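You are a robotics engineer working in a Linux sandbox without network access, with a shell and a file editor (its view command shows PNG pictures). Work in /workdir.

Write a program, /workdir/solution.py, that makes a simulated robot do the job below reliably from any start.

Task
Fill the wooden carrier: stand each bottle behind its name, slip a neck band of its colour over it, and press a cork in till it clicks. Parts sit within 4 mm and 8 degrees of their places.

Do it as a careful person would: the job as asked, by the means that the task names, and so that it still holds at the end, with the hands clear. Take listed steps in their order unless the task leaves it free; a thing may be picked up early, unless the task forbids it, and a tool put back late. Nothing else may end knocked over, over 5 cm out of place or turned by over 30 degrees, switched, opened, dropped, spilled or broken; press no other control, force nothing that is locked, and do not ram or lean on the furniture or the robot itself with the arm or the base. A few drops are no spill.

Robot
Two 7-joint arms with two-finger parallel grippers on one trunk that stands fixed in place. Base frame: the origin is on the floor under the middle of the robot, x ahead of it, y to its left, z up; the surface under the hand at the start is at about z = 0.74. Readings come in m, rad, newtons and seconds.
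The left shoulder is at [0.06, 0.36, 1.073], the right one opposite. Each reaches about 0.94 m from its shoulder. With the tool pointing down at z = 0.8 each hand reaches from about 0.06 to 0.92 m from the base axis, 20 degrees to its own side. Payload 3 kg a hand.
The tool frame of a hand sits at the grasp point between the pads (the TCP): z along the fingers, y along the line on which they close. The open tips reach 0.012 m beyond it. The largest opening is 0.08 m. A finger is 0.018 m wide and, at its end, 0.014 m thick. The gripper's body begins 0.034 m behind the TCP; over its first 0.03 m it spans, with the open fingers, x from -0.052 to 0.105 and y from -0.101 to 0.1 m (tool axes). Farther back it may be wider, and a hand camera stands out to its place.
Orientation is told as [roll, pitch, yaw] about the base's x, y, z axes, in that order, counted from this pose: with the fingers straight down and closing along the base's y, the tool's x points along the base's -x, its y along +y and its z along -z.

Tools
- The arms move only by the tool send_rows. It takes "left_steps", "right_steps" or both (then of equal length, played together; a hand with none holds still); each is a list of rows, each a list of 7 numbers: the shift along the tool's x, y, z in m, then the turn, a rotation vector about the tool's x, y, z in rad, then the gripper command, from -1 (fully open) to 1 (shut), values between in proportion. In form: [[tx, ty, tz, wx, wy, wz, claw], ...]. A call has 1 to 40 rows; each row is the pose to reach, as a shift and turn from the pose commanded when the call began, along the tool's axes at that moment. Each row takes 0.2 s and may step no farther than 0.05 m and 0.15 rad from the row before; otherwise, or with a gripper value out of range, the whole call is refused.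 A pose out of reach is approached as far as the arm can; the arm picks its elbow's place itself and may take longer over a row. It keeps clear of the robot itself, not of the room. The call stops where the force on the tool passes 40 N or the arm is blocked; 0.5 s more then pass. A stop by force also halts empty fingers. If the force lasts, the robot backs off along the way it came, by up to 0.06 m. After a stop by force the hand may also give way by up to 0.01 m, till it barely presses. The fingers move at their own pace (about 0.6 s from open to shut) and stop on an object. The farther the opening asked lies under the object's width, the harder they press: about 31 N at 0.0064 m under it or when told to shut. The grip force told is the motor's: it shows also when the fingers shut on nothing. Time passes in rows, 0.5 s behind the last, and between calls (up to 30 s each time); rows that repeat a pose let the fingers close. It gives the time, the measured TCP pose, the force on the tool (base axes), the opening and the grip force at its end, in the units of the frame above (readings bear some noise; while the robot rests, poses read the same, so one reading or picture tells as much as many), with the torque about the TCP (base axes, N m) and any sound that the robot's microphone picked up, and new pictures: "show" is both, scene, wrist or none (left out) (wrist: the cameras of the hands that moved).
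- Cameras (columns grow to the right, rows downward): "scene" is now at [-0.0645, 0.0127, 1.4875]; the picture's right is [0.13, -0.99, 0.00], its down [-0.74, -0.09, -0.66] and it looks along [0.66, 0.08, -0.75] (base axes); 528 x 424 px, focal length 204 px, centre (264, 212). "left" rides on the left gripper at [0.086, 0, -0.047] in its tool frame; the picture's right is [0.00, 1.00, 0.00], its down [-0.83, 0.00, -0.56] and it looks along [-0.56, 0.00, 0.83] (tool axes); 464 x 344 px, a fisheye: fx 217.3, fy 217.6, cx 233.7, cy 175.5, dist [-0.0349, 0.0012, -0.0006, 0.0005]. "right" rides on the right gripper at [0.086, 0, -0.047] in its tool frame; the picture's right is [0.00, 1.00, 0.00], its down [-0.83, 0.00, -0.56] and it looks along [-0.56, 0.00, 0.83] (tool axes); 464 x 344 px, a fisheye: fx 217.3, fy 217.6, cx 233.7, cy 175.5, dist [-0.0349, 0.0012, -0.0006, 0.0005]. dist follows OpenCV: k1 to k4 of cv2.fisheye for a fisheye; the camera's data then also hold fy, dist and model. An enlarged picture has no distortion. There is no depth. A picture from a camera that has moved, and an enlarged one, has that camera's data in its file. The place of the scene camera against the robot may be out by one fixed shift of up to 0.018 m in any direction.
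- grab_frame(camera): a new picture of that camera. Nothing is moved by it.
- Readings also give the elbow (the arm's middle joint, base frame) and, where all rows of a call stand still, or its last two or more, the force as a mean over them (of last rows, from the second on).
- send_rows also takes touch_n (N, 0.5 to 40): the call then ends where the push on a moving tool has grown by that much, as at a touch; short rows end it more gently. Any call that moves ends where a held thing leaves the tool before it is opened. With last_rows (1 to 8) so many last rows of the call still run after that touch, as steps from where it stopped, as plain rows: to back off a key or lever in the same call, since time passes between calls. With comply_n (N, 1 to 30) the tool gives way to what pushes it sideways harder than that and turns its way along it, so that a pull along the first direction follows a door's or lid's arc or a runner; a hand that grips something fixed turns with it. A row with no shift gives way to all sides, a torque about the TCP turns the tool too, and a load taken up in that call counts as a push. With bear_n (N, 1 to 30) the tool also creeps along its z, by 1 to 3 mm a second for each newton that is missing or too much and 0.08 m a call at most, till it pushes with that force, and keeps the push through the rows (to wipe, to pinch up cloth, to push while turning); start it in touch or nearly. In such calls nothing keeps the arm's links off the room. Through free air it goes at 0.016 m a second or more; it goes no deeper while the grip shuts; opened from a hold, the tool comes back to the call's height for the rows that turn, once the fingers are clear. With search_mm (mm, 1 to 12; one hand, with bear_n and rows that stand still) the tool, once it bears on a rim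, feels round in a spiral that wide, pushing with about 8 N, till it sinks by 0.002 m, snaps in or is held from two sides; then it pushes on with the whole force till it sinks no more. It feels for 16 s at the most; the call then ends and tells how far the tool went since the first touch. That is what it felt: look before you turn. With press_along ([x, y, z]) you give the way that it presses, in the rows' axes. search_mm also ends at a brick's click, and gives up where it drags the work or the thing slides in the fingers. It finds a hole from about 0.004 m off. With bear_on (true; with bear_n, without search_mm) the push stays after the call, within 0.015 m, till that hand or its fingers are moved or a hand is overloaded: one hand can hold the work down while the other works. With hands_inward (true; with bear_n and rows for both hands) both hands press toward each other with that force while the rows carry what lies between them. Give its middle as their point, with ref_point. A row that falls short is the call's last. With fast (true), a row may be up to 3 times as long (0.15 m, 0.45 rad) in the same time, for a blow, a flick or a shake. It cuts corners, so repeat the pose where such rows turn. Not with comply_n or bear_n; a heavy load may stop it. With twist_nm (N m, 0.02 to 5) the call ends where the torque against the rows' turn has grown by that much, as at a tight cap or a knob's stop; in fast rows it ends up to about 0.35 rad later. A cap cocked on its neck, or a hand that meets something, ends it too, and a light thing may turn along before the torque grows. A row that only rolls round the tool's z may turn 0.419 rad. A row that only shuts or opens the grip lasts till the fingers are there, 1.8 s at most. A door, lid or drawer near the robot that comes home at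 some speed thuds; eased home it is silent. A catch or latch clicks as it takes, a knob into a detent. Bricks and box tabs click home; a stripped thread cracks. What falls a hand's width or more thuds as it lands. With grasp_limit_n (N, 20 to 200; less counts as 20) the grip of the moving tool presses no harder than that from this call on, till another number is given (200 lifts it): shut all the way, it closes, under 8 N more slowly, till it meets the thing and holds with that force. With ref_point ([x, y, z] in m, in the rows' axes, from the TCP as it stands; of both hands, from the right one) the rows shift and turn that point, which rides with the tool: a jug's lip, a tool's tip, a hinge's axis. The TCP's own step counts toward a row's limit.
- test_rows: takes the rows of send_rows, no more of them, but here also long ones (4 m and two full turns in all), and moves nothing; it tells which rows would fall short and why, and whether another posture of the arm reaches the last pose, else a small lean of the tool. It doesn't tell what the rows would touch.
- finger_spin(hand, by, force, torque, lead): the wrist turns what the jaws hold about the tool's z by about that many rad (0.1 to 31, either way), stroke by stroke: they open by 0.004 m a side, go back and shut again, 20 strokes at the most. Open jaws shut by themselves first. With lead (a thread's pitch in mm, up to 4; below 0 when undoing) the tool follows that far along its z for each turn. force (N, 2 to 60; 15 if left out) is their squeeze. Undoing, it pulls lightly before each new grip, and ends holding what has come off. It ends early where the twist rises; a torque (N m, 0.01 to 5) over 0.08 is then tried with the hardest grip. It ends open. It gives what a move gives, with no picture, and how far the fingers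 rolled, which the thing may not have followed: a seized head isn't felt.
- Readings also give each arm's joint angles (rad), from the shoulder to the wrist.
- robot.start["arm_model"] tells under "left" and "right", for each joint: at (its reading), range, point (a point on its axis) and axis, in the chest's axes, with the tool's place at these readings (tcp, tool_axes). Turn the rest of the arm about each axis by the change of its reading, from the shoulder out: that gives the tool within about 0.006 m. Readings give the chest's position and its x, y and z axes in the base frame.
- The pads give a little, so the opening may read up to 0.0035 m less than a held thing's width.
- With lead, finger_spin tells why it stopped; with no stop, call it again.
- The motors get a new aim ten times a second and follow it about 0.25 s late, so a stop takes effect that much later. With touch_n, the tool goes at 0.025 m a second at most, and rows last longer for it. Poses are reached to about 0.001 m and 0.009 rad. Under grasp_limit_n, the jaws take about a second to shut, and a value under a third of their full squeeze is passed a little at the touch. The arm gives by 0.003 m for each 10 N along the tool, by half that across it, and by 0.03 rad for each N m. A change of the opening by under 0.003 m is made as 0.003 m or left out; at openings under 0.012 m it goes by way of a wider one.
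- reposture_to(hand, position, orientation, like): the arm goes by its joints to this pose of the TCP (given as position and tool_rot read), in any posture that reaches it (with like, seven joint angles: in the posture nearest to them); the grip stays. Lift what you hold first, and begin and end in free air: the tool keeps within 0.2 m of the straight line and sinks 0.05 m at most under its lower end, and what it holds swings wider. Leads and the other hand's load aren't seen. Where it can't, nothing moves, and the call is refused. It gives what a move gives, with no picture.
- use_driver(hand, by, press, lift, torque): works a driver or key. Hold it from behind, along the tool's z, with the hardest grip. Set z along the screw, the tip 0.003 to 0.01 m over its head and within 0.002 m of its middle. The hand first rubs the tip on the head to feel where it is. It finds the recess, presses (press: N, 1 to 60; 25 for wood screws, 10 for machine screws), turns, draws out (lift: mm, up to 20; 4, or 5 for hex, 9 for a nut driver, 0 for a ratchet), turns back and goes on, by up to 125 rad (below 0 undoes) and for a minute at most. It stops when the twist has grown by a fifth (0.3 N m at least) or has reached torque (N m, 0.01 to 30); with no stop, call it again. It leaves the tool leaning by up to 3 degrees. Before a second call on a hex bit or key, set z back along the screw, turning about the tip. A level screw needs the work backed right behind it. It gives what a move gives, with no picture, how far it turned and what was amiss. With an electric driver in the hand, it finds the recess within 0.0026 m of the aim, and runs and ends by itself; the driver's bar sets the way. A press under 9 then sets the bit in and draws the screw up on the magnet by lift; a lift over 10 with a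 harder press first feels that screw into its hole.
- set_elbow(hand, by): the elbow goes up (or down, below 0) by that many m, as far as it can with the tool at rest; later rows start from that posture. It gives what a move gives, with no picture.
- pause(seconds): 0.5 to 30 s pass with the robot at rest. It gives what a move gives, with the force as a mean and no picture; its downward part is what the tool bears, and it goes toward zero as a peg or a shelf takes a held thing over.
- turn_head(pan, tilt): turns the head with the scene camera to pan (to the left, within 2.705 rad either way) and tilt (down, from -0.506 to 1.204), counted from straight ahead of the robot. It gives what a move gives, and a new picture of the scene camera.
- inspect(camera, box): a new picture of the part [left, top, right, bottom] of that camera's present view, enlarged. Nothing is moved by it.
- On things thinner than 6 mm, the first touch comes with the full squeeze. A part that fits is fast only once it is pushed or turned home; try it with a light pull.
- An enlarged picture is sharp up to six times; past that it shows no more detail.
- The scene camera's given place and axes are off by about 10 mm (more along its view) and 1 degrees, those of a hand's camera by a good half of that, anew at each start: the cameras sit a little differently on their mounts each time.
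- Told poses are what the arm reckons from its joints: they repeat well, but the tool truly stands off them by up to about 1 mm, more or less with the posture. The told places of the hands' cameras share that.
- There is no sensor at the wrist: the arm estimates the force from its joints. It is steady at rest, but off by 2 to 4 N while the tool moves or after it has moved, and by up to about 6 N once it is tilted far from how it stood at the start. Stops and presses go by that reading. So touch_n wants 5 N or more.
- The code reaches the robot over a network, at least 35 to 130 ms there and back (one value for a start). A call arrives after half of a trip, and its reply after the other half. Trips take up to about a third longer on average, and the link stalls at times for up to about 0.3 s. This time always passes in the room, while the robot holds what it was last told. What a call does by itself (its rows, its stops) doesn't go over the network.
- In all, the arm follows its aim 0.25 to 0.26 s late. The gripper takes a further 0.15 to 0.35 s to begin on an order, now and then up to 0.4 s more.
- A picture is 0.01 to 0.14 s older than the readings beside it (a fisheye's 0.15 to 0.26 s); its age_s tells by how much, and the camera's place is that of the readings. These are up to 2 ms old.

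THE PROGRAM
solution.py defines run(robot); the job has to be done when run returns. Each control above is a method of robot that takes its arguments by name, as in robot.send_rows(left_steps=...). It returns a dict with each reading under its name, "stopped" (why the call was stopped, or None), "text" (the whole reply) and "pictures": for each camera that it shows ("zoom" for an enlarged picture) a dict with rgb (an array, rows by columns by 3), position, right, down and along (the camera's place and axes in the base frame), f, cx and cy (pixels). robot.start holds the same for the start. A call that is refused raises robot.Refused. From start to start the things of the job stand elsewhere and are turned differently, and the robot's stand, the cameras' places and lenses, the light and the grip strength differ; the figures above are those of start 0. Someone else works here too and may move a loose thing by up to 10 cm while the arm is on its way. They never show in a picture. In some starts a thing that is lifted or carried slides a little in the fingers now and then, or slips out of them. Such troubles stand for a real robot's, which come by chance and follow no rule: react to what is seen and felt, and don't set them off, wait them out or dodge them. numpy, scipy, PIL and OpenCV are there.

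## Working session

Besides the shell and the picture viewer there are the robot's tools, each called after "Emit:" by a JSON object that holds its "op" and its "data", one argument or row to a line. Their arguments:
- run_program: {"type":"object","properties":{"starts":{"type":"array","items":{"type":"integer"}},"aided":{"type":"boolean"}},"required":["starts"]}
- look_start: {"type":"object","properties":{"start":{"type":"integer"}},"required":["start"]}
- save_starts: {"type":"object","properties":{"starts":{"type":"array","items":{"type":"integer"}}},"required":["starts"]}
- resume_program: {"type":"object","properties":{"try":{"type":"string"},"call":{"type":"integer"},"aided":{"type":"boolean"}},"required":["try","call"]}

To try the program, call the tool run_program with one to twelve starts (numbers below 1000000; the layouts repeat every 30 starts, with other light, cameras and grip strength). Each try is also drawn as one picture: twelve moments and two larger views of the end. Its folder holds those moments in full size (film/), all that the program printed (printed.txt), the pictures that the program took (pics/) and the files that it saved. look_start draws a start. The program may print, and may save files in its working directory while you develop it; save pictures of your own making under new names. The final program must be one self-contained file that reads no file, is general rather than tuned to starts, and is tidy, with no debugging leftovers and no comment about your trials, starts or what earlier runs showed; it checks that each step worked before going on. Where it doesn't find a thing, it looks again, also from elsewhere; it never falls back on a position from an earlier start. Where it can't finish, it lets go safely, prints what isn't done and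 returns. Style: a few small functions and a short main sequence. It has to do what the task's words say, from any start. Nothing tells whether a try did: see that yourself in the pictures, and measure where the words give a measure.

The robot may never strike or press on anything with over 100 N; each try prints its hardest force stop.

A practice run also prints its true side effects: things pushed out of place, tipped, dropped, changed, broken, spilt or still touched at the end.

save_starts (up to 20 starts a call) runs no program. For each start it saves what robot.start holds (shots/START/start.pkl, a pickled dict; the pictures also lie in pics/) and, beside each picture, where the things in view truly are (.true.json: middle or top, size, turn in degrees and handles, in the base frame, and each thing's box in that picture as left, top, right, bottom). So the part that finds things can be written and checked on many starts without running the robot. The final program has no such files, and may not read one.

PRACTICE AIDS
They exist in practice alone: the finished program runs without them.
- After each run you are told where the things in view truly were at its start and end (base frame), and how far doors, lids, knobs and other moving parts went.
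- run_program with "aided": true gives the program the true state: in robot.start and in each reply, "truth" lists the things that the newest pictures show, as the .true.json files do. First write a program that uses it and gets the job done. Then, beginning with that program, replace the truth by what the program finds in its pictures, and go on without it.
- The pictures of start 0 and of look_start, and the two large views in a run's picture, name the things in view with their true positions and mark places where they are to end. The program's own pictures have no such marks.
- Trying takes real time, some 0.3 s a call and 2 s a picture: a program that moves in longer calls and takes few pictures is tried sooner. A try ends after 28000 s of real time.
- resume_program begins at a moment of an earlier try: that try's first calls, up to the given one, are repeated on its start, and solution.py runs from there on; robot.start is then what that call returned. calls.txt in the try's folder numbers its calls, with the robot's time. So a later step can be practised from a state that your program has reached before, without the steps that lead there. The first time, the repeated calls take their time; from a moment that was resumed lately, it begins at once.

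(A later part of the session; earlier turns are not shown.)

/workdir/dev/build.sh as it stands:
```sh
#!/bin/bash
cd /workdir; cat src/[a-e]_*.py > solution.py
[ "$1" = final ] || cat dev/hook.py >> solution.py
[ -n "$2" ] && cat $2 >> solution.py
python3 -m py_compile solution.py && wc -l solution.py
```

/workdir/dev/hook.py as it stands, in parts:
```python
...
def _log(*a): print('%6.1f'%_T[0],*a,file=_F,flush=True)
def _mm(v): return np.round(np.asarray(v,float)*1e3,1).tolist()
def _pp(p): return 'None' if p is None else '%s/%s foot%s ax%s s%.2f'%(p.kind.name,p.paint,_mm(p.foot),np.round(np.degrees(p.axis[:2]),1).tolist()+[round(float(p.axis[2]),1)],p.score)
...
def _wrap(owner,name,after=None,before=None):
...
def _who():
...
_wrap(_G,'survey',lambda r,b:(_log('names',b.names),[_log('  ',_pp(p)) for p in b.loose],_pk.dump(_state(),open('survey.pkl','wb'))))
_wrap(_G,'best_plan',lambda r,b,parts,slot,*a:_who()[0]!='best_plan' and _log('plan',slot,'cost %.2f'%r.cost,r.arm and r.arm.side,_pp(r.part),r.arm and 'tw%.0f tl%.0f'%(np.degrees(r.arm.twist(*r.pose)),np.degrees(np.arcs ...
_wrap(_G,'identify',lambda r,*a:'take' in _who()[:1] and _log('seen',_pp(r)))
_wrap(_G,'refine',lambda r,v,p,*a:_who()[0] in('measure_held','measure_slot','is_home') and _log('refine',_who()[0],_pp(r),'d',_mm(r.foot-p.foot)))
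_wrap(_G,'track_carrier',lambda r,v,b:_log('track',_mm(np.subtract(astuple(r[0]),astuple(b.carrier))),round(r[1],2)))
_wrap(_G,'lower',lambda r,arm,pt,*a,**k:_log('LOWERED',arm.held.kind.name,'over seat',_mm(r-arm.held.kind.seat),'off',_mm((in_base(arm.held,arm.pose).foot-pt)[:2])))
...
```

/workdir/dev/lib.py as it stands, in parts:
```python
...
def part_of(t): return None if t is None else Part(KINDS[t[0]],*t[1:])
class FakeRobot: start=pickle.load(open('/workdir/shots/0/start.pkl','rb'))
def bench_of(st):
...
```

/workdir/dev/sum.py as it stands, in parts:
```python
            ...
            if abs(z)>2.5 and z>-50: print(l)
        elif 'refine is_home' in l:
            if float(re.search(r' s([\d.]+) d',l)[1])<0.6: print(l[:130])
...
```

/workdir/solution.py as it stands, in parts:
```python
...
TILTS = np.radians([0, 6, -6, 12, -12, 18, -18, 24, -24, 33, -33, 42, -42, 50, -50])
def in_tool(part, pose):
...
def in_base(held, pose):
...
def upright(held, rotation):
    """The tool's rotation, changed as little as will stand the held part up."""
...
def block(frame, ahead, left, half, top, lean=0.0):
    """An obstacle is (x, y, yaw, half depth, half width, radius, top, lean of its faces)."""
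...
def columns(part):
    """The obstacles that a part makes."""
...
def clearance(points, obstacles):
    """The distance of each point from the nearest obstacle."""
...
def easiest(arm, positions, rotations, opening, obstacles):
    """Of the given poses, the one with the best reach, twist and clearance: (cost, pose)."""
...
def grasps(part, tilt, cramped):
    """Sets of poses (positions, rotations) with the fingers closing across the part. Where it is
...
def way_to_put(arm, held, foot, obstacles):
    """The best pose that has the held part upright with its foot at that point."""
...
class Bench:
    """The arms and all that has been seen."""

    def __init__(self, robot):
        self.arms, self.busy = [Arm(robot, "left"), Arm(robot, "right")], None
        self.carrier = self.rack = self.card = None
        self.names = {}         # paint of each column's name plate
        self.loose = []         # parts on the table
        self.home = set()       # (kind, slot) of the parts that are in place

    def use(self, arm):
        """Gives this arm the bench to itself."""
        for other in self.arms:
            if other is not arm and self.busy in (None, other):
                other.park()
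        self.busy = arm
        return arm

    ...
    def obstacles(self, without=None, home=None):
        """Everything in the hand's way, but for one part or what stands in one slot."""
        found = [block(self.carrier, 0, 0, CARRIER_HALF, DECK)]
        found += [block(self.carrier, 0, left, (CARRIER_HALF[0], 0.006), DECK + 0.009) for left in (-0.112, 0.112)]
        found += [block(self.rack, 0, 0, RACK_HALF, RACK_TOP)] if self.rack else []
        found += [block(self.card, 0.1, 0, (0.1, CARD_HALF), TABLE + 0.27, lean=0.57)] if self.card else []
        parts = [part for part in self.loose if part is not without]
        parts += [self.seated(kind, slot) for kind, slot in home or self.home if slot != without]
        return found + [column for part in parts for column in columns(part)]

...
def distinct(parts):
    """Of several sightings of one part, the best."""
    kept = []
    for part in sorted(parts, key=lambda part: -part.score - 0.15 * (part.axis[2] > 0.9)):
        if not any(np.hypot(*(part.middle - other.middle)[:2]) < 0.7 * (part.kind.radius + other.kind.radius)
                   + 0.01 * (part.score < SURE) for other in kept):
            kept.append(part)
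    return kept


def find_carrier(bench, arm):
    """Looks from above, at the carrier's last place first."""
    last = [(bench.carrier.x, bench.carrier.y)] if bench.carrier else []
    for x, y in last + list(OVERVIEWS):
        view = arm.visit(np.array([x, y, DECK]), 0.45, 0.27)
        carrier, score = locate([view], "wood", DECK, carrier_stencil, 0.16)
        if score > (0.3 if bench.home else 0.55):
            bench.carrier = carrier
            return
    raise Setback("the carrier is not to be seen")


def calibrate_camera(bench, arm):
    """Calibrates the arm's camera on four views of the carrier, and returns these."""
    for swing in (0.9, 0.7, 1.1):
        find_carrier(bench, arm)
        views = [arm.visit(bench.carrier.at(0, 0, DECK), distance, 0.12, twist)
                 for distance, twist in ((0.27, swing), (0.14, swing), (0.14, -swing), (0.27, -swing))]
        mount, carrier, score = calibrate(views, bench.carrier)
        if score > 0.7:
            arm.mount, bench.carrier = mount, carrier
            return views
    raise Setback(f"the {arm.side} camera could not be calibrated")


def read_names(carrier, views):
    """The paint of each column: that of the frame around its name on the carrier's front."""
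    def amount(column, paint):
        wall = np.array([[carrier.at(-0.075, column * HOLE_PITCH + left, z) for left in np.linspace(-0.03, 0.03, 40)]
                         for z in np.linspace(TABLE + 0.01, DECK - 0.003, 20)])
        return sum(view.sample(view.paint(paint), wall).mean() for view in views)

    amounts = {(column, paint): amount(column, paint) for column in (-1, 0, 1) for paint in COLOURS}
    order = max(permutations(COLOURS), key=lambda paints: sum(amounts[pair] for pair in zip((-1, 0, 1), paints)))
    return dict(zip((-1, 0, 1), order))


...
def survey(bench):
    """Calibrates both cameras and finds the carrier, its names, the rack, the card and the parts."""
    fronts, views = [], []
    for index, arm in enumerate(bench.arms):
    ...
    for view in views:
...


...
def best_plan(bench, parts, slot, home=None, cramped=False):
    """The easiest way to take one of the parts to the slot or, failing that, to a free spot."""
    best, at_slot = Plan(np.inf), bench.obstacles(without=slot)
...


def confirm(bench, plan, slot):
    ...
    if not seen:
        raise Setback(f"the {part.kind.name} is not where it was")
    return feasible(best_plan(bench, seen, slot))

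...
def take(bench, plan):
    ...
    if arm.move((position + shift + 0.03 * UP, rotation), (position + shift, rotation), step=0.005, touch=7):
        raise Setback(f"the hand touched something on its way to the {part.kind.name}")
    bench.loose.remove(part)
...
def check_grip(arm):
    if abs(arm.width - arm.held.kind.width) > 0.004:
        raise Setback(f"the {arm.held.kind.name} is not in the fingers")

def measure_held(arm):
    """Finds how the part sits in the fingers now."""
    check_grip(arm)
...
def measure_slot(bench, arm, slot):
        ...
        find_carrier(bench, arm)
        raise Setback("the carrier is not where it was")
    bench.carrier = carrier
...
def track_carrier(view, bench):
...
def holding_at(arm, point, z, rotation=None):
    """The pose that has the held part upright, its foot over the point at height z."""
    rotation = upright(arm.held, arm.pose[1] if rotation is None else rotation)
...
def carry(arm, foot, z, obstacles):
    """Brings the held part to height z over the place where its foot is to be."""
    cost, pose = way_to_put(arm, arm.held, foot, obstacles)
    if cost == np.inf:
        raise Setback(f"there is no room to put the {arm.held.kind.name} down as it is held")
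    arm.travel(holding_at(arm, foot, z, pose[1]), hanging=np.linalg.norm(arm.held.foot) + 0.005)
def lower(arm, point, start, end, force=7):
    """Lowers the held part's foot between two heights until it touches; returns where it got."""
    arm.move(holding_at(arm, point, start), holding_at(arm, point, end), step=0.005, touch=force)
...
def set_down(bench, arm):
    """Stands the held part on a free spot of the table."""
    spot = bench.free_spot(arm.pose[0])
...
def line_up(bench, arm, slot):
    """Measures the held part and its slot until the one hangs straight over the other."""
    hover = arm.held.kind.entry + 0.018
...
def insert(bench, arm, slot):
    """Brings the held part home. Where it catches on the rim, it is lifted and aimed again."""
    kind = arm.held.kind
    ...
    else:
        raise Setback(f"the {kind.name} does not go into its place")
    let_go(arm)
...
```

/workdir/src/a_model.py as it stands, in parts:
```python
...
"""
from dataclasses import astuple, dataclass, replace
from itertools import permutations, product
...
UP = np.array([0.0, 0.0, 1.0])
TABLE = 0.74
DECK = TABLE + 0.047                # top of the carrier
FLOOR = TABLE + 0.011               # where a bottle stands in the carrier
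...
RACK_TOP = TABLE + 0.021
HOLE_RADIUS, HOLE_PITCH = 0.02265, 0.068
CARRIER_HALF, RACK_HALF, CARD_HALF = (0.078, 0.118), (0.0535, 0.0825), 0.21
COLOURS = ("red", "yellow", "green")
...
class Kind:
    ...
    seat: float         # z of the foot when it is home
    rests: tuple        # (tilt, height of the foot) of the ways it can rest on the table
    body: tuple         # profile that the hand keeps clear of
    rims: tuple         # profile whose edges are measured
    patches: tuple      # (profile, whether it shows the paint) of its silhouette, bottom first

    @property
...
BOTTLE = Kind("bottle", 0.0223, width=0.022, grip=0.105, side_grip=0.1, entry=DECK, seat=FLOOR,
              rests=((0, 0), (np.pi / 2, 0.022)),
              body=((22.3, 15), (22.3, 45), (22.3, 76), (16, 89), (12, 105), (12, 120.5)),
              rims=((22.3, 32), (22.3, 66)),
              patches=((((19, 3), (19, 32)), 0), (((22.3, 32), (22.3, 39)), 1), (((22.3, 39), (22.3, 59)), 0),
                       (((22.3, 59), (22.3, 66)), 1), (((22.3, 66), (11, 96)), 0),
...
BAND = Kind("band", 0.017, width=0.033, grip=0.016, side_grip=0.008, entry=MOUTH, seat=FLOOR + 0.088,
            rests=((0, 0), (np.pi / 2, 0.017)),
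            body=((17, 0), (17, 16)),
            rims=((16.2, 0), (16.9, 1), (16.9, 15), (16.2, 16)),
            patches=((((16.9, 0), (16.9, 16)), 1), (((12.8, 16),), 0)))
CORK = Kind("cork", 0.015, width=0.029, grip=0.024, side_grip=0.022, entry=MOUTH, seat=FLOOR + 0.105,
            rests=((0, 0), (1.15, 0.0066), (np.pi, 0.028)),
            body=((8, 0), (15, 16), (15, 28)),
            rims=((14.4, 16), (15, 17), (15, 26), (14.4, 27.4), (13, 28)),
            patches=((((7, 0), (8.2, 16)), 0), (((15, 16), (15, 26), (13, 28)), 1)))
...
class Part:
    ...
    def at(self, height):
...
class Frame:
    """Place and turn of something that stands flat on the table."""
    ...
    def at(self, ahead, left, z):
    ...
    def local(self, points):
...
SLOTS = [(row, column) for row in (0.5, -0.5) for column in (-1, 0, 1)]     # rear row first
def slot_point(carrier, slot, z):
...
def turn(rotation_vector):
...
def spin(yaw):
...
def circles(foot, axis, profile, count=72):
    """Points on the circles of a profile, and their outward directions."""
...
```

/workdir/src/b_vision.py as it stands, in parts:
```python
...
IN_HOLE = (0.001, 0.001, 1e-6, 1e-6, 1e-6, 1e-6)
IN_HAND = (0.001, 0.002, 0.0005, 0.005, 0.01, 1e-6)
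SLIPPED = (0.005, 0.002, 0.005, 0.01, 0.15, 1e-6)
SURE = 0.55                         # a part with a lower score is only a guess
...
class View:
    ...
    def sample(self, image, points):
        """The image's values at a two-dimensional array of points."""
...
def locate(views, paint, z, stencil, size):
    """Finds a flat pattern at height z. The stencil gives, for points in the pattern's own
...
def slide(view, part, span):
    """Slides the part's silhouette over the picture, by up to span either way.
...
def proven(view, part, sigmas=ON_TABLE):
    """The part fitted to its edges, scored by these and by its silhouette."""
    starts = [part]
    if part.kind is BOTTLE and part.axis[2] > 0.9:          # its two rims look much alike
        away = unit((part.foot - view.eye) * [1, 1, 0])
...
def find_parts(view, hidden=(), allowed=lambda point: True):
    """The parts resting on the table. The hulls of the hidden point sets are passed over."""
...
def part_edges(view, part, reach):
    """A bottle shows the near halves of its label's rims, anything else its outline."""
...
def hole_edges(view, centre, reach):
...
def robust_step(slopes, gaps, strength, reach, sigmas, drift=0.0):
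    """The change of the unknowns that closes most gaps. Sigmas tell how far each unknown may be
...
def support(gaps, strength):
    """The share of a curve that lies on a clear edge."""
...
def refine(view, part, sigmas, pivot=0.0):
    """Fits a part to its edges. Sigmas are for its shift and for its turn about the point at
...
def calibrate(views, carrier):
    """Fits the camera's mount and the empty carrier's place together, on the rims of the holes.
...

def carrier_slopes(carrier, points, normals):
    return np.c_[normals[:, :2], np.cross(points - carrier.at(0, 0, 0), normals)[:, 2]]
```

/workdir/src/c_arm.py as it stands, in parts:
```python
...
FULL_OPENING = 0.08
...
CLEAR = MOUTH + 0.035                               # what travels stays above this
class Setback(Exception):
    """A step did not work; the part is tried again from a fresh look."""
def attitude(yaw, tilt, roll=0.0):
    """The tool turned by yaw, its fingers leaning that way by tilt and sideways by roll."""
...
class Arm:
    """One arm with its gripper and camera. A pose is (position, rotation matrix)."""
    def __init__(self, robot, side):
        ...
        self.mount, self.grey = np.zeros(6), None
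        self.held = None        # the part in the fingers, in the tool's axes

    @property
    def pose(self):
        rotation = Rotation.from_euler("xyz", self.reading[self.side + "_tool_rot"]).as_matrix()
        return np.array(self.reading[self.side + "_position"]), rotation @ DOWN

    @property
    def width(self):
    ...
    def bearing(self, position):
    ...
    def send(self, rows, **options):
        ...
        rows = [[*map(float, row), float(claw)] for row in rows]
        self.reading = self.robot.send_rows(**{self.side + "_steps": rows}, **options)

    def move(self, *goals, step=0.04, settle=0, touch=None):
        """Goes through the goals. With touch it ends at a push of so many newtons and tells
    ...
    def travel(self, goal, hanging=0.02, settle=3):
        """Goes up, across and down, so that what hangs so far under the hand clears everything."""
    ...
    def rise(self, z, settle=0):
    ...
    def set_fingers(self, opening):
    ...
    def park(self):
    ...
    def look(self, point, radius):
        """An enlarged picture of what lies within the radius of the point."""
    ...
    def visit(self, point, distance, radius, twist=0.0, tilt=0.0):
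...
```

View /workdir/dev/m.png

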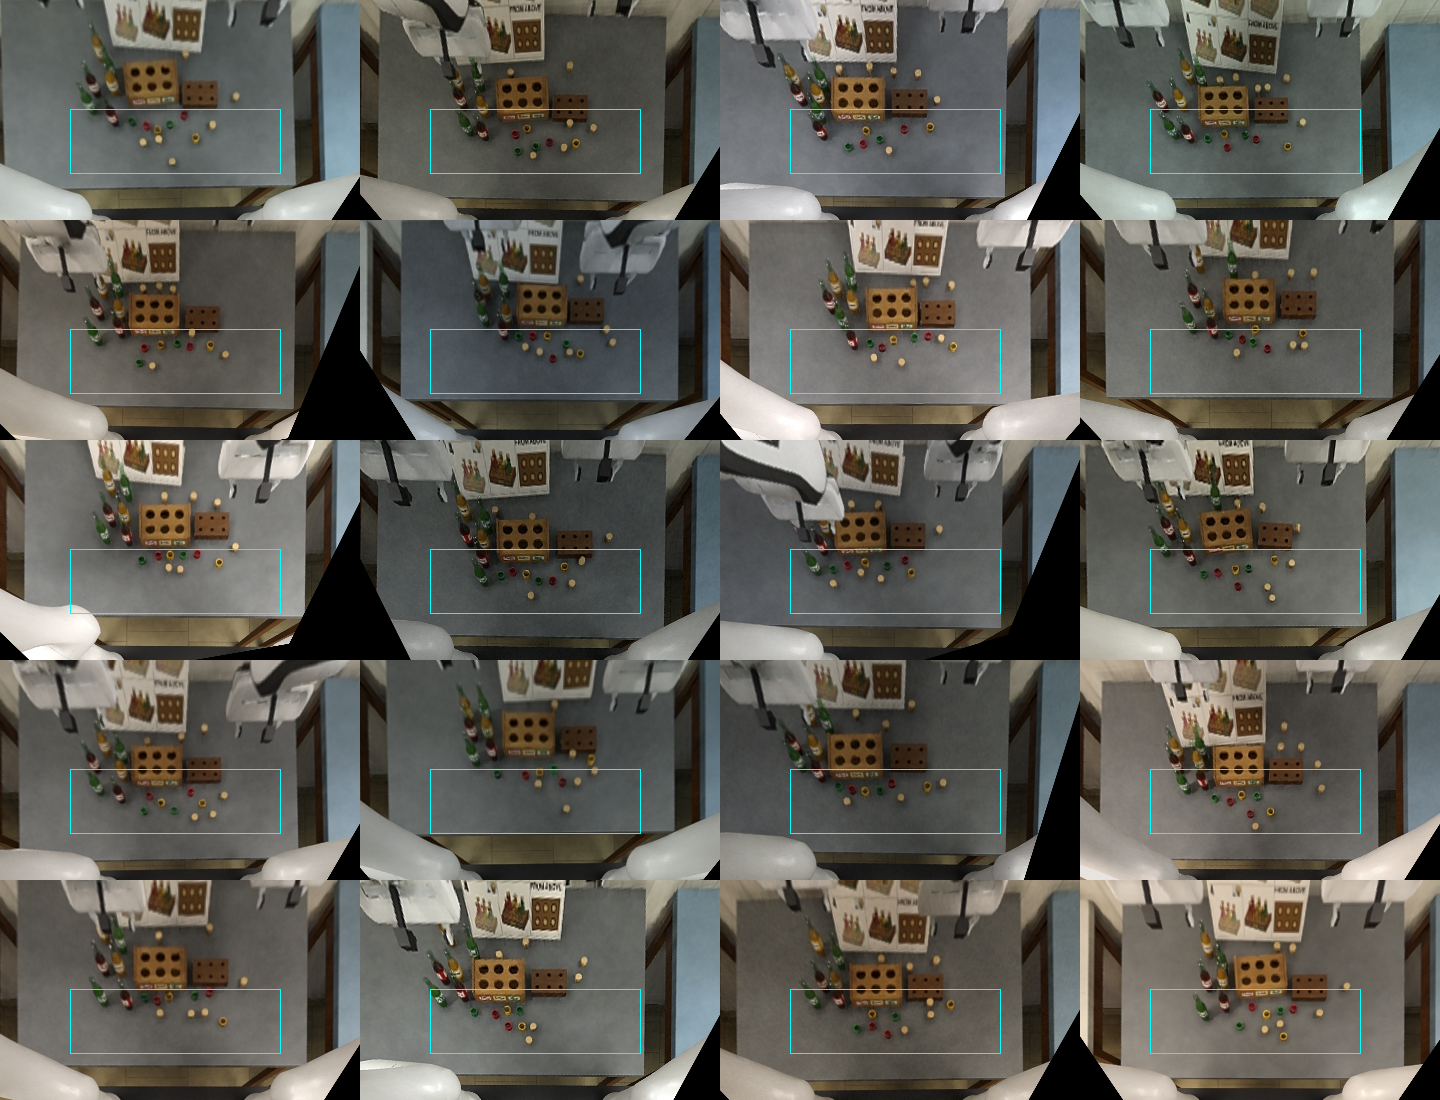

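```bash
cd /workdir && cp -r src src_018 && python3 - <<'E'
s=open('src/a_model.py').read()
s=s.replace("from dataclasses import astuple","from contextlib import suppress\nfrom copy import copy\nfrom dataclasses import astuple")
s=s.replace('''    rests: tuple        # (tilt, height of the foot) of the ways it can rest on the table
    body: tuple         # profile that the hand keeps clear of
    rims: tuple         # profile whose edges are measured
    patches: tuple      # (profile, whether it shows the paint) of its silhouette, bottom first
''','''    rests: tuple        # (tilt, height of the foot) of the ways it can rest on the table
    body: tuple         # profile that the hand keeps clear of
    rims: tuple         # profile whose edges are measured
    patches: tuple      # (profile, whether it shows the paint) of its silhouette, bottom first
''')
open('src/a_model.py','w').write(s)

s=open('src/c_arm.py').read()
s=s.replace('''        self.held = None        # the part in the fingers, in the tool's axes
''','''        self.held = None        # the part in the fingers, in the tool's axes
        self.clicked = False
''')
s=s.replace('''        self.reading = self.robot.send_rows(**{self.side + "_steps": rows}, **options)
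''','''        self.reading = self.robot.send_rows(**{self.side + "_steps": rows}, **options)
        self.clicked |= "snap" in str(self.reading.get("heard"))
''')
open('src/c_arm.py','w').write(s)

s=open('src/b_vision.py').read()
s=s[:s.index("def carrier_slopes(")]+'''def track_carrier(view, carrier, bottles):
    """Fits the carrier's place to its empty holes and to the bottles (by slot) in the others.
    Returns it with the support of the two clearest slots."""
    def edges(slot, reach):
        if slot in bottles:
            return part_edges(view, replace(bottles[slot], foot=slot_point(carrier, slot, FLOOR)), reach)
        return hole_edges(view, slot_point(carrier, slot, DECK), reach)

    drift = np.zeros(3)
    for reach in (0.005, 0.003, 0.0015, 0.001):
        points, normals, gaps, strength = map(np.concatenate, zip(*[edges(slot, reach) for slot in SLOTS]))
        change = robust_step(carrier_slopes(carrier, points, normals), gaps, strength, reach, (0.003, 0.003, 0.01), drift)
        carrier, drift = Frame(*change + astuple(carrier)), drift + change
    return carrier, np.mean(sorted(support(*edges(slot, 0.001)[2:]) for slot in SLOTS)[-2:])


'''+s[s.index("def carrier_slopes("):]
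open('src/b_vision.py','w').write(s)
E
cat > src/e_job.py <<'E'
# ---------------------------------------------------------------- the bench as it is known

OVERVIEWS = ((0.7, 0.1), (0.6, -0.1), (0.6, 0.3), (0.8, -0.2), (0.8, 0.3))
TILES = ((0.08, 0.02), (0.08, 0.24), (-0.2, 0.24), (-0.2, 0.02),                # from the carrier
         (0.08, -0.18), (0.05, -0.4), (-0.2, -0.4), (-0.2, -0.18))
SPOTS = np.array(list(product(np.arange(0.39, 0.53, 0.01), np.arange(-0.4, 0.47, 0.01), [TABLE])))
STEPS = list(product((BOTTLE, BAND, CORK), SLOTS))


class Bench:
    """The arms and all that has been seen."""

    def __init__(self, robot):
        self.arms, self.busy = [Arm(robot, "left"), Arm(robot, "right")], None
        self.troubles = (Setback, robot.Refused)
        self.carrier = self.rack = self.card = None
        self.tiles = []         # points to look at, so that the whole work area is seen
        self.names = {}         # paint of each column's name plate
        self.loose = []         # parts on the table
        self.home = set()       # (kind, slot) of the parts that are in place

    def supposing(self, **changes):
        other = copy(self)
        vars(other).update(changes)
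        return other

    def use(self, arm):
        """Gives this arm the bench to itself."""
        for other in self.arms:
            if other is not arm and self.busy in (None, other):
                other.park()
        self.busy = arm
        return arm

    def seated(self, kind, slot):
        paint = "cork" if kind is CORK else self.names[slot[1]]
        return Part(kind, paint, slot_point(self.carrier, slot, kind.seat), UP)

    def obstacles(self, without=None):
        """Everything in the hand's way, but for one part or what stands in one slot."""
        found = [block(self.carrier, 0, 0, CARRIER_HALF, DECK)]
        found += [block(self.carrier, 0, left, (CARRIER_HALF[0], 0.006), DECK + 0.009) for left in (-0.112, 0.112)]
        found += [block(self.rack, 0, 0, RACK_HALF, RACK_TOP)] if self.rack else []
        found += [block(self.card, 0.1, 0, (0.1, CARD_HALF), TABLE + 0.27, lean=0.57)] if self.card else []
        parts = [part for part in self.loose if part is not without]
        parts += [self.seated(kind, slot) for kind, slot in self.home if slot != without]
        return found + [column for part in parts for column in columns(part)]

    def on_open_table(self, point):
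        behind_card = self.card and np.all(np.abs(self.card.local(point) - [0.3, 0, 0])[:2] < (0.3, CARD_HALF + 0.03))
        return not behind_card and np.any(np.abs(self.carrier.local(point))[:2] > CARRIER_HALF)

    def note(self, view):
        """Adds the parts in a picture to the loose ones."""
        stacks = [circles(slot_point(self.carrier, slot, FLOOR), UP, ((24, 36), (24, 80), (18, 136)))[0]
                  for kind, slot in self.home if kind is BOTTLE]
        self.loose = distinct(self.loose + find_parts(view, stacks, self.on_open_table))

    def known(self, kind, paint, score=SURE):
        return [part for part in self.loose if part.kind is kind and part.paint == paint and part.score > score]

    def free_spot(self, arm, near, footprint=np.zeros((1, 3))):
        """A place in the arm's easy reach and close to near, with the most room around the footprint."""
        spots = SPOTS[(np.linalg.norm((SPOTS - arm.shoulder)[:, :2], axis=1) < 0.7)
                      & (SPOTS[:, 0] + footprint[:, 0].min() > 0.34)]
        room = np.minimum(clearance(spots[:, None] + footprint, self.obstacles()).min(axis=1), 0.09)
        return spots[np.argmax(room - 0.05 * np.linalg.norm(spots - near, axis=1))]


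def distinct(parts):
    """Of several sightings of one part, the best."""
    kept = []
    for part in sorted(parts, key=lambda part: -part.score - 0.1 * part.standing):
        if not any(np.hypot(*(part.middle - other.middle)[:2]) < 0.7 * (part.kind.radius + other.kind.radius)
                   + 0.01 * (part.score < SURE) for other in kept):
            kept.append(part)
    return kept


def find_carrier(bench, arm):
    """Looks from above, at the carrier's last place first."""
    last = [(bench.carrier.x, bench.carrier.y)] if bench.carrier else []
    for x, y in last + list(OVERVIEWS):
        view = arm.visit(np.array([x, y, DECK]), 0.42, 0.25, tilt=-0.3)
        carrier, score = locate([view], "wood", DECK, carrier_stencil, 0.16)
        if score > (0.3 if bench.home else 0.55):
            bench.carrier = carrier
            return
    raise Setback("the carrier is not to be seen")


def measure_carrier(bench, arm, point):
    """Finds the carrier's exact place by its slots around the point, and returns the picture."""
    view = arm.look(point, 0.1)
    bottles = {slot: bench.seated(kind, slot) for kind, slot in bench.home if kind is BOTTLE}
    carrier, score = track_carrier(view, bench.carrier, bottles)
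    if score < 0.45:
        find_carrier(bench, arm)
        raise Setback("the carrier is not where it was")
    bench.carrier = carrier
    return view


def calibrate_camera(bench, arm):
    """Calibrates the arm's camera on four views of the carrier, and reads the names in these."""
    for swing in (0.9, 0.7, 1.1):
        find_carrier(bench, arm)
        views = [arm.visit(bench.carrier.at(0, 0, DECK), distance, 0.12, twist)
                 for distance, twist in ((0.27, swing), (0.14, swing), (0.14, -swing), (0.27, -swing))]
        mount, carrier, score = calibrate(views, bench.carrier)
        if score > 0.8:
            arm.mount, bench.carrier = mount, carrier
            return views
    raise Setback(f"the {arm.side} camera could not be calibrated")


def read_names(carrier, views):
    """The paint of each column: that of the frame around its name on the carrier's front."""
    def amount(column, paint):
        wall = np.array([[carrier.at(-0.075, column * HOLE_PITCH + left, z) for left in np.linspace(-0.03, 0.03, 40)]
                         for z in np.linspace(TABLE + 0.01, DECK - 0.003, 20)])
        return sum(view.sample(view.paint(paint), wall).mean() for view in views)

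    amounts = {(column, paint): amount(column, paint) for column in (-1, 0, 1) for paint in COLOURS}
    order = max(permutations(COLOURS), key=lambda paints: sum(amounts[pair] for pair in zip((-1, 0, 1), paints)))
    return dict(zip((-1, 0, 1), order))


def survey(bench):
    """Calibrates both cameras and finds the carrier, its names, the rack, the card and the parts."""
    views = []
    for index, arm in enumerate(bench.arms):
        fronts = calibrate_camera(bench, bench.use(arm))
        bench.names = bench.names or read_names(bench.carrier, fronts)
        bench.tiles = bench.tiles or [np.array([bench.carrier.x + x, bench.carrier.y + y, TABLE]) for x, y in TILES]
        views += [arm.visit(point, 0.45, 0.215) for point in bench.tiles[4 * index:4 * index + 4]]
    rack, score = locate(views, "rack", RACK_TOP, rack_stencil, 0.12)
    bench.rack = rack if score > 0.3 else None
    card, score = locate(views, "white", TABLE, card_stencil, 0.23)
    bench.card = card if score > 0.3 else None
    for view in views:
        bench.note(view)
    return True


def search(bench, kind, paint, count=1, rounds=3):
    """Looks the table over until so many such parts show, each round from other sides and farther out."""
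    middle = np.mean(bench.tiles, axis=0)
    for spread, twist in ((1.0, 0.7), (1.3, -0.7), (1.6, 0.0))[:rounds]:
        points = [middle + spread * (tile - middle) for tile in bench.tiles]
        while points and len(bench.known(kind, paint)) < count:
            point = points.pop(np.argmin(np.linalg.norm(points - bench.busy.pose[0], axis=1)))
            arm = min(bench.arms, key=lambda arm: np.linalg.norm(point - arm.shoulder) - 0.1 * (arm is bench.busy))
            bench.note(bench.use(arm).visit(point, 0.45, 0.215, twist))


# ---------------------------------------------------------------- taking

CRAMPED = 9.5           # a plan that costs more has little room or reach to spare


@dataclass
class Plan:
    cost: float
    arm: Arm = None
    part: Part = None
    pose: tuple = None      # of the grasp
    direct: bool = False    # else the part is first stood on a free spot and taken anew


def best_plan(bench, parts, slot=None, cramped=False):
    """The easiest way to take one of the parts to the slot or, failing that, to a free spot."""
    best, at_slot = Plan(np.inf), bench.obstacles(without=slot)
    spots = {arm: bench.free_spot(arm, parts[0].foot) for arm in bench.arms}
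    for tilt, part, arm in product(TILTS, parts, bench.arms):
        base = 3 * abs(tilt) + 0.7 * (arm is not bench.busy) + cramped
        around = bench.obstacles(without=part)
        for poses in grasps(part, tilt, cramped) if base < best.cost else ():
            cost, pose = easiest(arm, *poses, part.kind.opening, around)
            if base + cost < best.cost:
                held = in_tool(part, pose)
                options = [(5 + way_to_put(arm, held, spots[arm], around)[0], False)]
                if slot and part.standing and abs(tilt) < 0.45 and not cramped:
                    options += [(way_to_put(arm, held, bench.seated(part.kind, slot).foot, at_slot)[0], True)]
                more, direct = min(options)
                if base + cost + more < best.cost:
                    best = Plan(base + cost + more, arm, part, pose, direct)
    if best.cost > CRAMPED and not cramped:
        return min(best, best_plan(bench, parts, slot, True), key=lambda plan: plan.cost)
    return best


def confirm(bench, plan):
    """Looks at the part and its surroundings, since they may have been moved: from a second side
    too, unless it plainly stands there. Returns the part as it is now."""
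    arm, part = bench.use(plan.arm), plan.part
    arm.opening, twist = part.kind.opening, arm.twist(*plan.pose)
    bench.loose.remove(part)
    for swing in (0, -1.5 * np.sign(twist + 0.78 * arm.sign)):
        bench.note(arm.visit(part.middle, 0.3, 0.14, twist + swing, -0.08))
        seen = [other for other in bench.known(part.kind, part.paint, 0)
                if np.linalg.norm(other.middle - part.middle) < 0.02]
        if seen and seen[0].standing and seen[0].score > (0.85 if part.kind is CORK else SURE):
            break
    if not seen:
        raise Setback(f"the {part.kind.name} is not where it was")
    return seen[0]


def take(bench, parts, slot=None):
    """Grasps the handiest of the parts, and returns the plan for it."""
    plan = best_plan(bench, parts, slot)
    plan = plan if plan.arm is None else best_plan(bench, [confirm(bench, plan)], slot)
    if plan.arm is None:
        raise Setback(f"no hand can get at the {parts[0].kind.name}")
    arm, part, (position, rotation) = bench.use(plan.arm), plan.part, plan.pose
    arm.opening = part.kind.opening
    arm.travel((position + 0.04 * UP, rotation))
    seen = proven(arm.look(part.middle, 2.5 * part.kind.radius), part)
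    shift = seen.foot - part.foot
    if seen.score < 0.45:
        raise Setback(f"the {part.kind.name} is not where it was")
    if arm.move((position + shift + 0.03 * UP, rotation), (position + shift, rotation), step=0.005, touch=7):
        raise Setback(f"the hand touched something on its way to the {part.kind.name}")
    held = in_tool(seen, arm.pose)
    held.foot[1], held.axis[1] = 0, 0       # the fingers centre it
    arm.set_fingers(0)
    arm.held = held
    check_grip(arm)
    bench.loose.remove(part)
    return plan


def has_hold(arm):
    return arm.held is not None and abs(arm.width - arm.held.kind.width) < 0.004


def check_grip(arm):
    if not has_hold(arm):
        raise Setback(f"the {arm.held.kind.name} is not in the fingers")


def measure_held(arm):
    """Finds how the part sits in the fingers now."""
    check_grip(arm)
    held, pose = arm.held, arm.pose
    view = arm.look(in_base(held, pose).middle, 2.2 * held.kind.radius)
    view.eye, view.axes = (view.eye - pose[0]) @ pose[1], pose[1].T @ view.axes
    view.strip = 0.012 if held.kind is not BOTTLE else np.inf       # the rest is in the pads' shadow
    fit = refine(view, held, IN_HAND, held.kind.grip)
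    if fit.score < 0.7:
        fits = [fit]
        for angle in np.radians([0, 8, -8, 16, -16, 30, -30, 45, -45]):
            axis = turn([0, angle, 0]) @ held.axis
            guess = slide(view, replace(held, foot=held.at(held.kind.grip) - held.kind.grip * axis, axis=axis), 0.012)
            fits.append(refine(view, guess, SLIPPED, held.kind.grip))
        fit = max(fits, key=score_of)
    if fit.score > 0.4:
        arm.held = fit


# ---------------------------------------------------------------- placing

NUDGES = np.array([(0, 0, 0), (0, 0, 0), (2, 0, 0), (-2, 0, 0), (0, 2, 0), (0, -2, 0)]) / 1000
HOVER = 0.018


def holding_at(arm, point, z, rotation=None):
    """The pose that has the held part upright, its foot over the point at height z."""
    rotation = upright(arm.held, arm.pose[1] if rotation is None else rotation)
    return np.r_[point[:2], z] - rotation @ arm.held.foot, rotation


def carry(arm, foot, z, obstacles):
    """Brings the held part to height z over the place where its foot is to be."""
    cost, pose = way_to_put(arm, arm.held, foot, obstacles)
    if cost == np.inf:
        raise Setback(f"there is no room to put the {arm.held.kind.name} down as it is held")
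    arm.travel(holding_at(arm, foot, z, pose[1]), hanging=np.linalg.norm(arm.held.foot) + 0.005)


def lower(arm, point, start, end):
    """Lowers the held part's foot between two heights until it touches; returns where it got."""
    arm.move(holding_at(arm, point, start), holding_at(arm, point, end), step=0.005, touch=7)
    check_grip(arm)
    return in_base(arm.held, arm.pose).foot[2]


def let_go(arm):
    arm.set_fingers(arm.held.kind.opening)
    arm.held = None
    arm.rise(arm.pose[0][2] + 0.04, settle=3)


def set_down(bench, arm):
    """Stands the held part on a free spot of the table."""
    spot = bench.free_spot(arm, arm.pose[0])
    carry(arm, spot, TABLE + 0.04, bench.obstacles())
    measure_held(arm)
    lower(arm, spot, TABLE + 0.03, TABLE - 0.006)
    bench.loose.append(replace(arm.held, foot=spot, axis=UP, score=0.6))
    let_go(arm)


def line_up(bench, arm, slot):
    """Measures the held part and its slot until the one hangs straight over the other."""
    kind = arm.held.kind
    for _ in range(3):
        view = measure_carrier(bench, arm, slot_point(bench.carrier, slot, DECK + 0.015))
        bottle = bench.seated(BOTTLE, slot)
        fit = bottle if kind is BOTTLE else refine(view, bottle, IN_HOLE)
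        target = fit.foot if fit.score > 0.5 else bottle.foot
        measure_held(arm)
        part, lean = in_base(arm.held, arm.pose), np.arccos(np.clip(-arm.held.axis[2], -1, 1))
        if np.hypot(*(part.foot - target)[:2]) < 0.002 and np.hypot(*part.axis[:2]) < 0.035:
            break
        if lean > 0.55:
            raise Setback(f"the {kind.name} has turned in the fingers")
        if np.hypot(*part.axis[:2]) > 0.1:
            carry(arm, bench.seated(kind, slot).foot, kind.entry + HOVER, bench.obstacles(without=slot))
        else:
            arm.move(holding_at(arm, target, kind.entry + HOVER), step=0.01, settle=3)
    return target


def insert(bench, arm, slot):
    """Brings the held part home. Where it catches on the rim, it is lifted and aimed again."""
    kind, arm.clicked = arm.held.kind, False
    carry(arm, bench.seated(kind, slot).foot, kind.entry + HOVER, bench.obstacles(without=slot))
    for nudge in NUDGES:
        target = line_up(bench, arm, slot)
        if lower(arm, target + arm.pose[1] @ nudge, kind.entry + 0.005, kind.seat - 0.003) < kind.entry - 0.004:
            break
        arm.move(holding_at(arm, target, kind.entry + HOVER), step=0.01, settle=3)
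    else:
        raise Setback(f"the {kind.name} does not go into its place")
    let_go(arm)
    part = bench.seated(kind, slot)
    if not (shows(arm.look(part.middle, 0.045), part) or shows(arm.visit(part.middle, 0.2, 0.045, 0.6), part)):
        raise Setback(f"the {kind.name} did not stay in its place")
    bench.home.add((kind, slot))
    if kind is CORK:
        press(arm, target)


def shows(view, part):
    fit = refine(view, part, IN_HOLE)
    return fit.score > 0.5 and np.linalg.norm(fit.foot - part.foot) < 0.004


def press(arm, target):
    """Presses on the cork's head with the shut fingertips until it clicks."""
    arm.set_fingers(0)
    rotation = arm.pose[1]
    top = np.r_[target[:2], CORK.seat + 0.028] - 0.012 * rotation[:, 2]
    arm.move((top + 0.02 * UP, rotation), step=0.01)
    arm.move((top + 0.006 * UP, rotation), step=0.005, touch=7)
    for force in (25, 32, 37):
        if not arm.clicked:
            arm.move((top - 0.03 * UP, rotation), step=0.003, touch=force)
    arm.rise(top[2] + 0.03)
    if not arm.clicked:
        print("Not done: a cork is in its bottle, but it did not click.")


def shift_carrier(bench, arm, goal):
    """Lifts the empty carrier by the wood between its middle holes, and stands it at the goal."""
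    web, arm.opening = bench.carrier.at(0, 0, DECK - 0.004), 0.036
    rotation = attitude(bench.carrier.yaw - arm.sign * np.pi / 2, 0)
    bench.use(arm).travel((web + 0.05 * UP, rotation))
    measure_carrier(bench, arm, web)
    web, there = bench.carrier.at(0, 0, DECK - 0.004), goal.at(0, 0, DECK - 0.004)
    if arm.move((web + 0.02 * UP, rotation), (web, rotation), step=0.005, touch=7):
        raise Setback("the fingers do not get into the carrier's holes")
    arm.set_fingers(0)
    try:
        if abs(arm.width - (HOLE_PITCH - 2 * HOLE_RADIUS)) > 0.004:
            raise Setback("the carrier is not in the fingers")
        arm.travel((there + 0.02 * UP, rotation), hanging=0.045)
        bench.carrier = replace(goal, yaw=bench.carrier.yaw)
    finally:
        arm.move((np.r_[arm.pose[0][:2], web[2] - 0.006], rotation), step=0.005, touch=8)
        arm.set_fingers(0.036)
    arm.rise(web[2] + 0.05, settle=3)
    measure_carrier(bench, arm, there)
    return True


# ---------------------------------------------------------------- the job

def recover(bench):
    """After a setback: puts down what is held, gets the hand clear, and looks for what was lost."""
    arm = bench.busy
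    for _ in range(3):
        with suppress(*bench.troubles):
            if has_hold(arm):
                set_down(bench, arm)
            lost, arm.held = arm.held, None
            arm.set_fingers(max(arm.opening, BOTTLE.opening))
            arm.rise(CLEAR + 0.02)
            if lost:
                bench.note(arm.visit(np.r_[arm.pose[0][:2], TABLE], 0.4, 0.2))
            return


def persist(bench, step, *arguments, tries=8):
    """Repeats a step until it tells that it is through, with a recovery after every setback."""
    for _ in range(tries):
        try:
            if step(bench, *arguments):
                return True
        except bench.troubles as setback:
            print(f"Setback: {setback}")
            recover(bench)
    return False


def clear_behind(bench, place):
    """Moves to a free spot one cork that the hand could not get at with the carrier standing
    filled at its place; if the carrier is in the way even now, it is stood aside first."""
    search(bench, CORK, "cork", count=len(SLOTS), rounds=1)
    for cork in bench.known(CORK, "cork"):
        later = best_plan(bench.supposing(carrier=place, home=STEPS), [cork]).cost
        now = best_plan(bench, [cork]).cost if later > 6.5 else later
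        if now > CRAMPED + 1.5 and not moved(bench.carrier, place):
            arm = nearest_arm(bench, place)
            footprint = np.array(list(product(np.linspace(-1, 1, 5), np.linspace(-1, 1, 7), [0]))) * (*CARRIER_HALF, 0)
            aside = Frame(*bench.free_spot(arm, place.at(0, 0, TABLE), footprint @ spin(-place.yaw))[:2], place.yaw)
            if best_plan(bench.supposing(carrier=aside), [cork]).cost < now - 1:
                return not shift_carrier(bench, arm, aside)
        if now < np.inf and later > min(now + 1.5, CRAMPED):
            return set_down(bench, take(bench, [cork]).arm)
    return True


def moved(frame, place):
    return np.hypot(frame.x - place.x, frame.y - place.y) > 0.12


def nearest_arm(bench, frame):
    return min(bench.arms, key=lambda arm: np.linalg.norm(frame.at(0, 0, DECK) - arm.shoulder))


def bring(bench, kind, slot):
    """Takes one part from the table to its place, or to a free spot from where it can get there."""
    paint = bench.seated(kind, slot).paint
    search(bench, kind, paint)
    parts = bench.known(kind, paint) or bench.known(kind, paint, 0)
    if parts:
        plan = take(bench, parts, slot)
        insert(bench, plan.arm, slot) if plan.direct else set_down(bench, plan.arm)
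    return not parts or (kind, slot) in bench.home


def run(robot):
    bench = Bench(robot)
    if persist(bench, survey, tries=2):
        place = bench.carrier
        persist(bench, clear_behind, place, tries=12)
        if moved(bench.carrier, place):
            persist(bench, shift_carrier, nearest_arm(bench, place), place, tries=4)
        for index, (kind, slot) in enumerate(STEPS):
            if kind is BOTTLE or STEPS[index - len(SLOTS)] in bench.home:
                persist(bench, bring, kind, slot)
    with suppress(*bench.troubles):
        bench.busy.park()
    for kind, (row, column) in (step for step in STEPS if step not in bench.home):
        print(f"Not done: the {kind.name} in the {'rear' if row > 0 else 'front'} row, "
              f"{('right', 'middle', 'left')[column + 1]} hole.")
E
python3 - <<'E'
s=open('/workdir/src/a_model.py').read()
s=s.replace('''    @property
    def middle(self):''','''    @property
    def standing(self):
        return self.axis[2] > 0.9

    @property
    def middle(self):''')
open('/workdir/src/a_model.py','w').write(s)
s=open('/workdir/src/b_vision.py').read()
s=s.replace("part.kind is BOTTLE and part.axis[2] > 0.9:          #","part.kind is BOTTLE and part.standing:          #")
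open('/workdir/src/b_vision.py','w').write(s)
s=open('/workdir/dev/hook.py').read()
s=s.replace("_wrap(_G,'identify',lambda r,*a:'take' in _who()[:1] and _log('seen',_pp(r)))","_wrap(_G,'proven',lambda r,v,p,*a:'take' in _who()[:1] and _log('seen',_pp(r),'d',_mm(r.foot-p.foot)))")
s=s.replace("in('measure_held','measure_slot','is_home')","in('measure_held','line_up','shows')")
s=s.replace("lambda r,v,b:_log('track',_mm(np.subtract(astuple(r[0]),astuple(b.carrier)))","lambda r,v,c,b:_log('track',_mm(np.subtract(astuple(r[0]),astuple(c)))")
s=s.replace("lambda r,b,parts,slot,*a:_who()[0]!='best_plan' and","lambda r,b,parts,slot=None,*a:_who()[0]!='best_plan' and (slot or r.cost>6.5) and")
open('/workdir/dev/hook.py','w').write(s)
s=open('/workdir/dev/sum.py').read()
s=s.replace('refine is_home','refine shows')
open('/workdir/dev/sum.py','w').write(s)
E
dev/build.sh dev; python3 -m pyflakes solution.py 2>/dev/null | head
```

```text
1195 solution.py
```

```bash
cd /workdir && python3 - <<'E'
s=open('src/e_job.py').read()
def rep(a,b):
    global s
    assert s.count(a)==1,(s.count(a),a); s=s.replace(a,b)
rep('''        self.arms, self.busy = [Arm(robot, "left"), Arm(robot, "right")], None
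''','''        self.arms = [Arm(robot, "left"), Arm(robot, "right")]
        self.busy = self.arms[1]
''')
rep('''        for other in self.arms:
            if other is not arm and self.busy in (None, other):
                other.park()
''','''        if arm is not self.busy:
            self.busy.park()
''')
rep('''    let_go(arm)
    part = bench.seated(kind, slot)
''','''    part, rotation = bench.seated(kind, slot), arm.pose[1]
    let_go(arm)
''')
rep("        press(arm, target)\n","        press(arm, target, rotation)\n")
rep("def press(arm, target):","def press(arm, target, rotation):")
rep('''    rotation = arm.pose[1]
    top =''','''    top =''')
rep('''    arm.move((top + 0.02 * UP, rotation), step=0.01)
    arm.move((top + 0.006 * UP, rotation), step=0.005, touch=7)
''','''    arm.move((top + 0.025 * UP, rotation), (top + 0.006 * UP, rotation), step=0.005, touch=7)
''')
rep('''    for _ in range(3):
        with suppress(*bench.troubles):
            if has_hold(arm):
                set_down(bench, arm)
            lost, arm.held = arm.held, None
            arm.set_fingers(max(arm.opening, BOTTLE.opening))
''','''    for put in (set_down, lay_down, lay_down):
        with suppress(*bench.troubles):
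            if has_hold(arm):
                put(bench, arm)
            lost, arm.held = arm.held, None
            arm.set_fingers(arm.opening or min(arm.width + 0.016, FULL_OPENING))
''')
rep('''def line_up(''','''def lay_down(bench, arm):
    """Lowers a part that cannot be stood up onto a free spot, just as it is held."""
    spot = bench.free_spot(arm, arm.pose[0])
    rotation = attitude(arm.bearing(spot), 0)
    arm.travel((spot + 0.14 * UP, rotation), hanging=0.11)
    arm.move((spot + 0.014 * UP, rotation), step=0.005, touch=7)


def line_up(''')
open('src/e_job.py','w').write(s)
E
dev/build.sh dev; cat > dev/t4.py <<'E'
from lib import *
S=pickle.load(open('/workdir/dev/layouts.pkl','rb'))
for s in range(20):
    b=bench_of(S[s]); place=b.carrier; out=[]; t0=time.time()
    for cork in b.known(CORK,'cork'):
        later=best_plan(b.supposing(carrier=place,home=STEPS),[cork]).cost
        now=best_plan(b,[cork]).cost if later>6.5 else later
        if later>7.5:
            o='(%.0f,%.0f) now %.1f later %.1f'%(*cork.foot[:2]*1e3,now,later)
            if now>CRAMPED:
                arm=nearest_arm(b,place)
                fp=np.array(list(product(np.linspace(-1,1,5),np.linspace(-1,1,7),[0])))*(*CARRIER_HALF,0)@spin(-place.yaw)
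                sp=b.free_spot(arm,place.at(0,0,TABLE),fp); aside=Frame(*sp[:2],place.yaw)
                o+=' %s aside %s room %.0f -> %.1f'%(arm.side,sp[:2],1e3*clearance(sp+fp,b.obstacles()).min(),best_plan(b.supposing(carrier=aside),[cork]).cost)
            out.append(o)
    print(s,len(b.known(CORK,'cork')),' | '.join(out),'%.0fs'%(time.time()-t0))
E
cd dev; python3 t4.py
```

```text
1201 solution.pyTraceback (most recent call last):
  File "/workdir/dev/t4.py", line 4, in <module>
    b=bench_of(S[s]); place=b.carrier; out=[]; t0=time.time()
  File "/workdir/dev/lib.py", line 15, in bench_of
    b=Bench(FakeRobot); f=lambda x:x and Frame(*x)
  File "/workdir/src/e_job.py", line 16, in __init__
    self.troubles = (Setback, robot.Refused)
                              ^^^^^^^^^^^^^
AttributeError: type object 'FakeRobot' has no attribute 'Refused'
```

```bash
cd /workdir/dev; sed -i "s/^class FakeRobot: start=/class FakeRobot: Refused=KeyError; start=/" lib.py; python3 t4.py
```

```text
0 5 (876,-67) now 9.4 later 9.6 2s
1 6  2s
2 6  2s
3 6  2s
4 6 (829,65) now 7.7 later 7.7 2s
5 6 (891,-195) now 8.2 later 8.3 2s
6 6 (840,-122) now 7.8 later 7.8 | (831,-61) now 9.0 later 8.7 3s
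7 6 (881,-144) now 8.4 later 8.4 | (869,22) now inf later inf left aside [0.42 0.36] room 185 -> 9.3 2s
8 6 (876,100) now 9.9 later 10.3 left aside [0.47 0.43] room 144 -> 7.1 | (876,-39) now 10.4 later inf left aside [0.47 0.43] room 144 -> 10.1 3s
9 6  2s
10 6  2s
11 6 (850,95) now 10.1 later inf left aside [0.43 0.46] room 47 -> 7.3 | (833,-25) now 8.4 later 8.4 | (739,-180) now 7.6 later 7.6 3s
12 6 (801,-21) now 7.1 later 7.6 2s
13 6 (899,-69) now 12.6 later inf left aside [0.42 0.38] room 92 -> 11.0 2s
14 6 (869,-41) now 8.5 later 8.5 2s
15 6  1s
16 6 (892,-122) now 8.3 later 8.3 2s
17 6  2s
18 6  2s
19 6 (835,-74) now 8.6 later 9.0 2s
```

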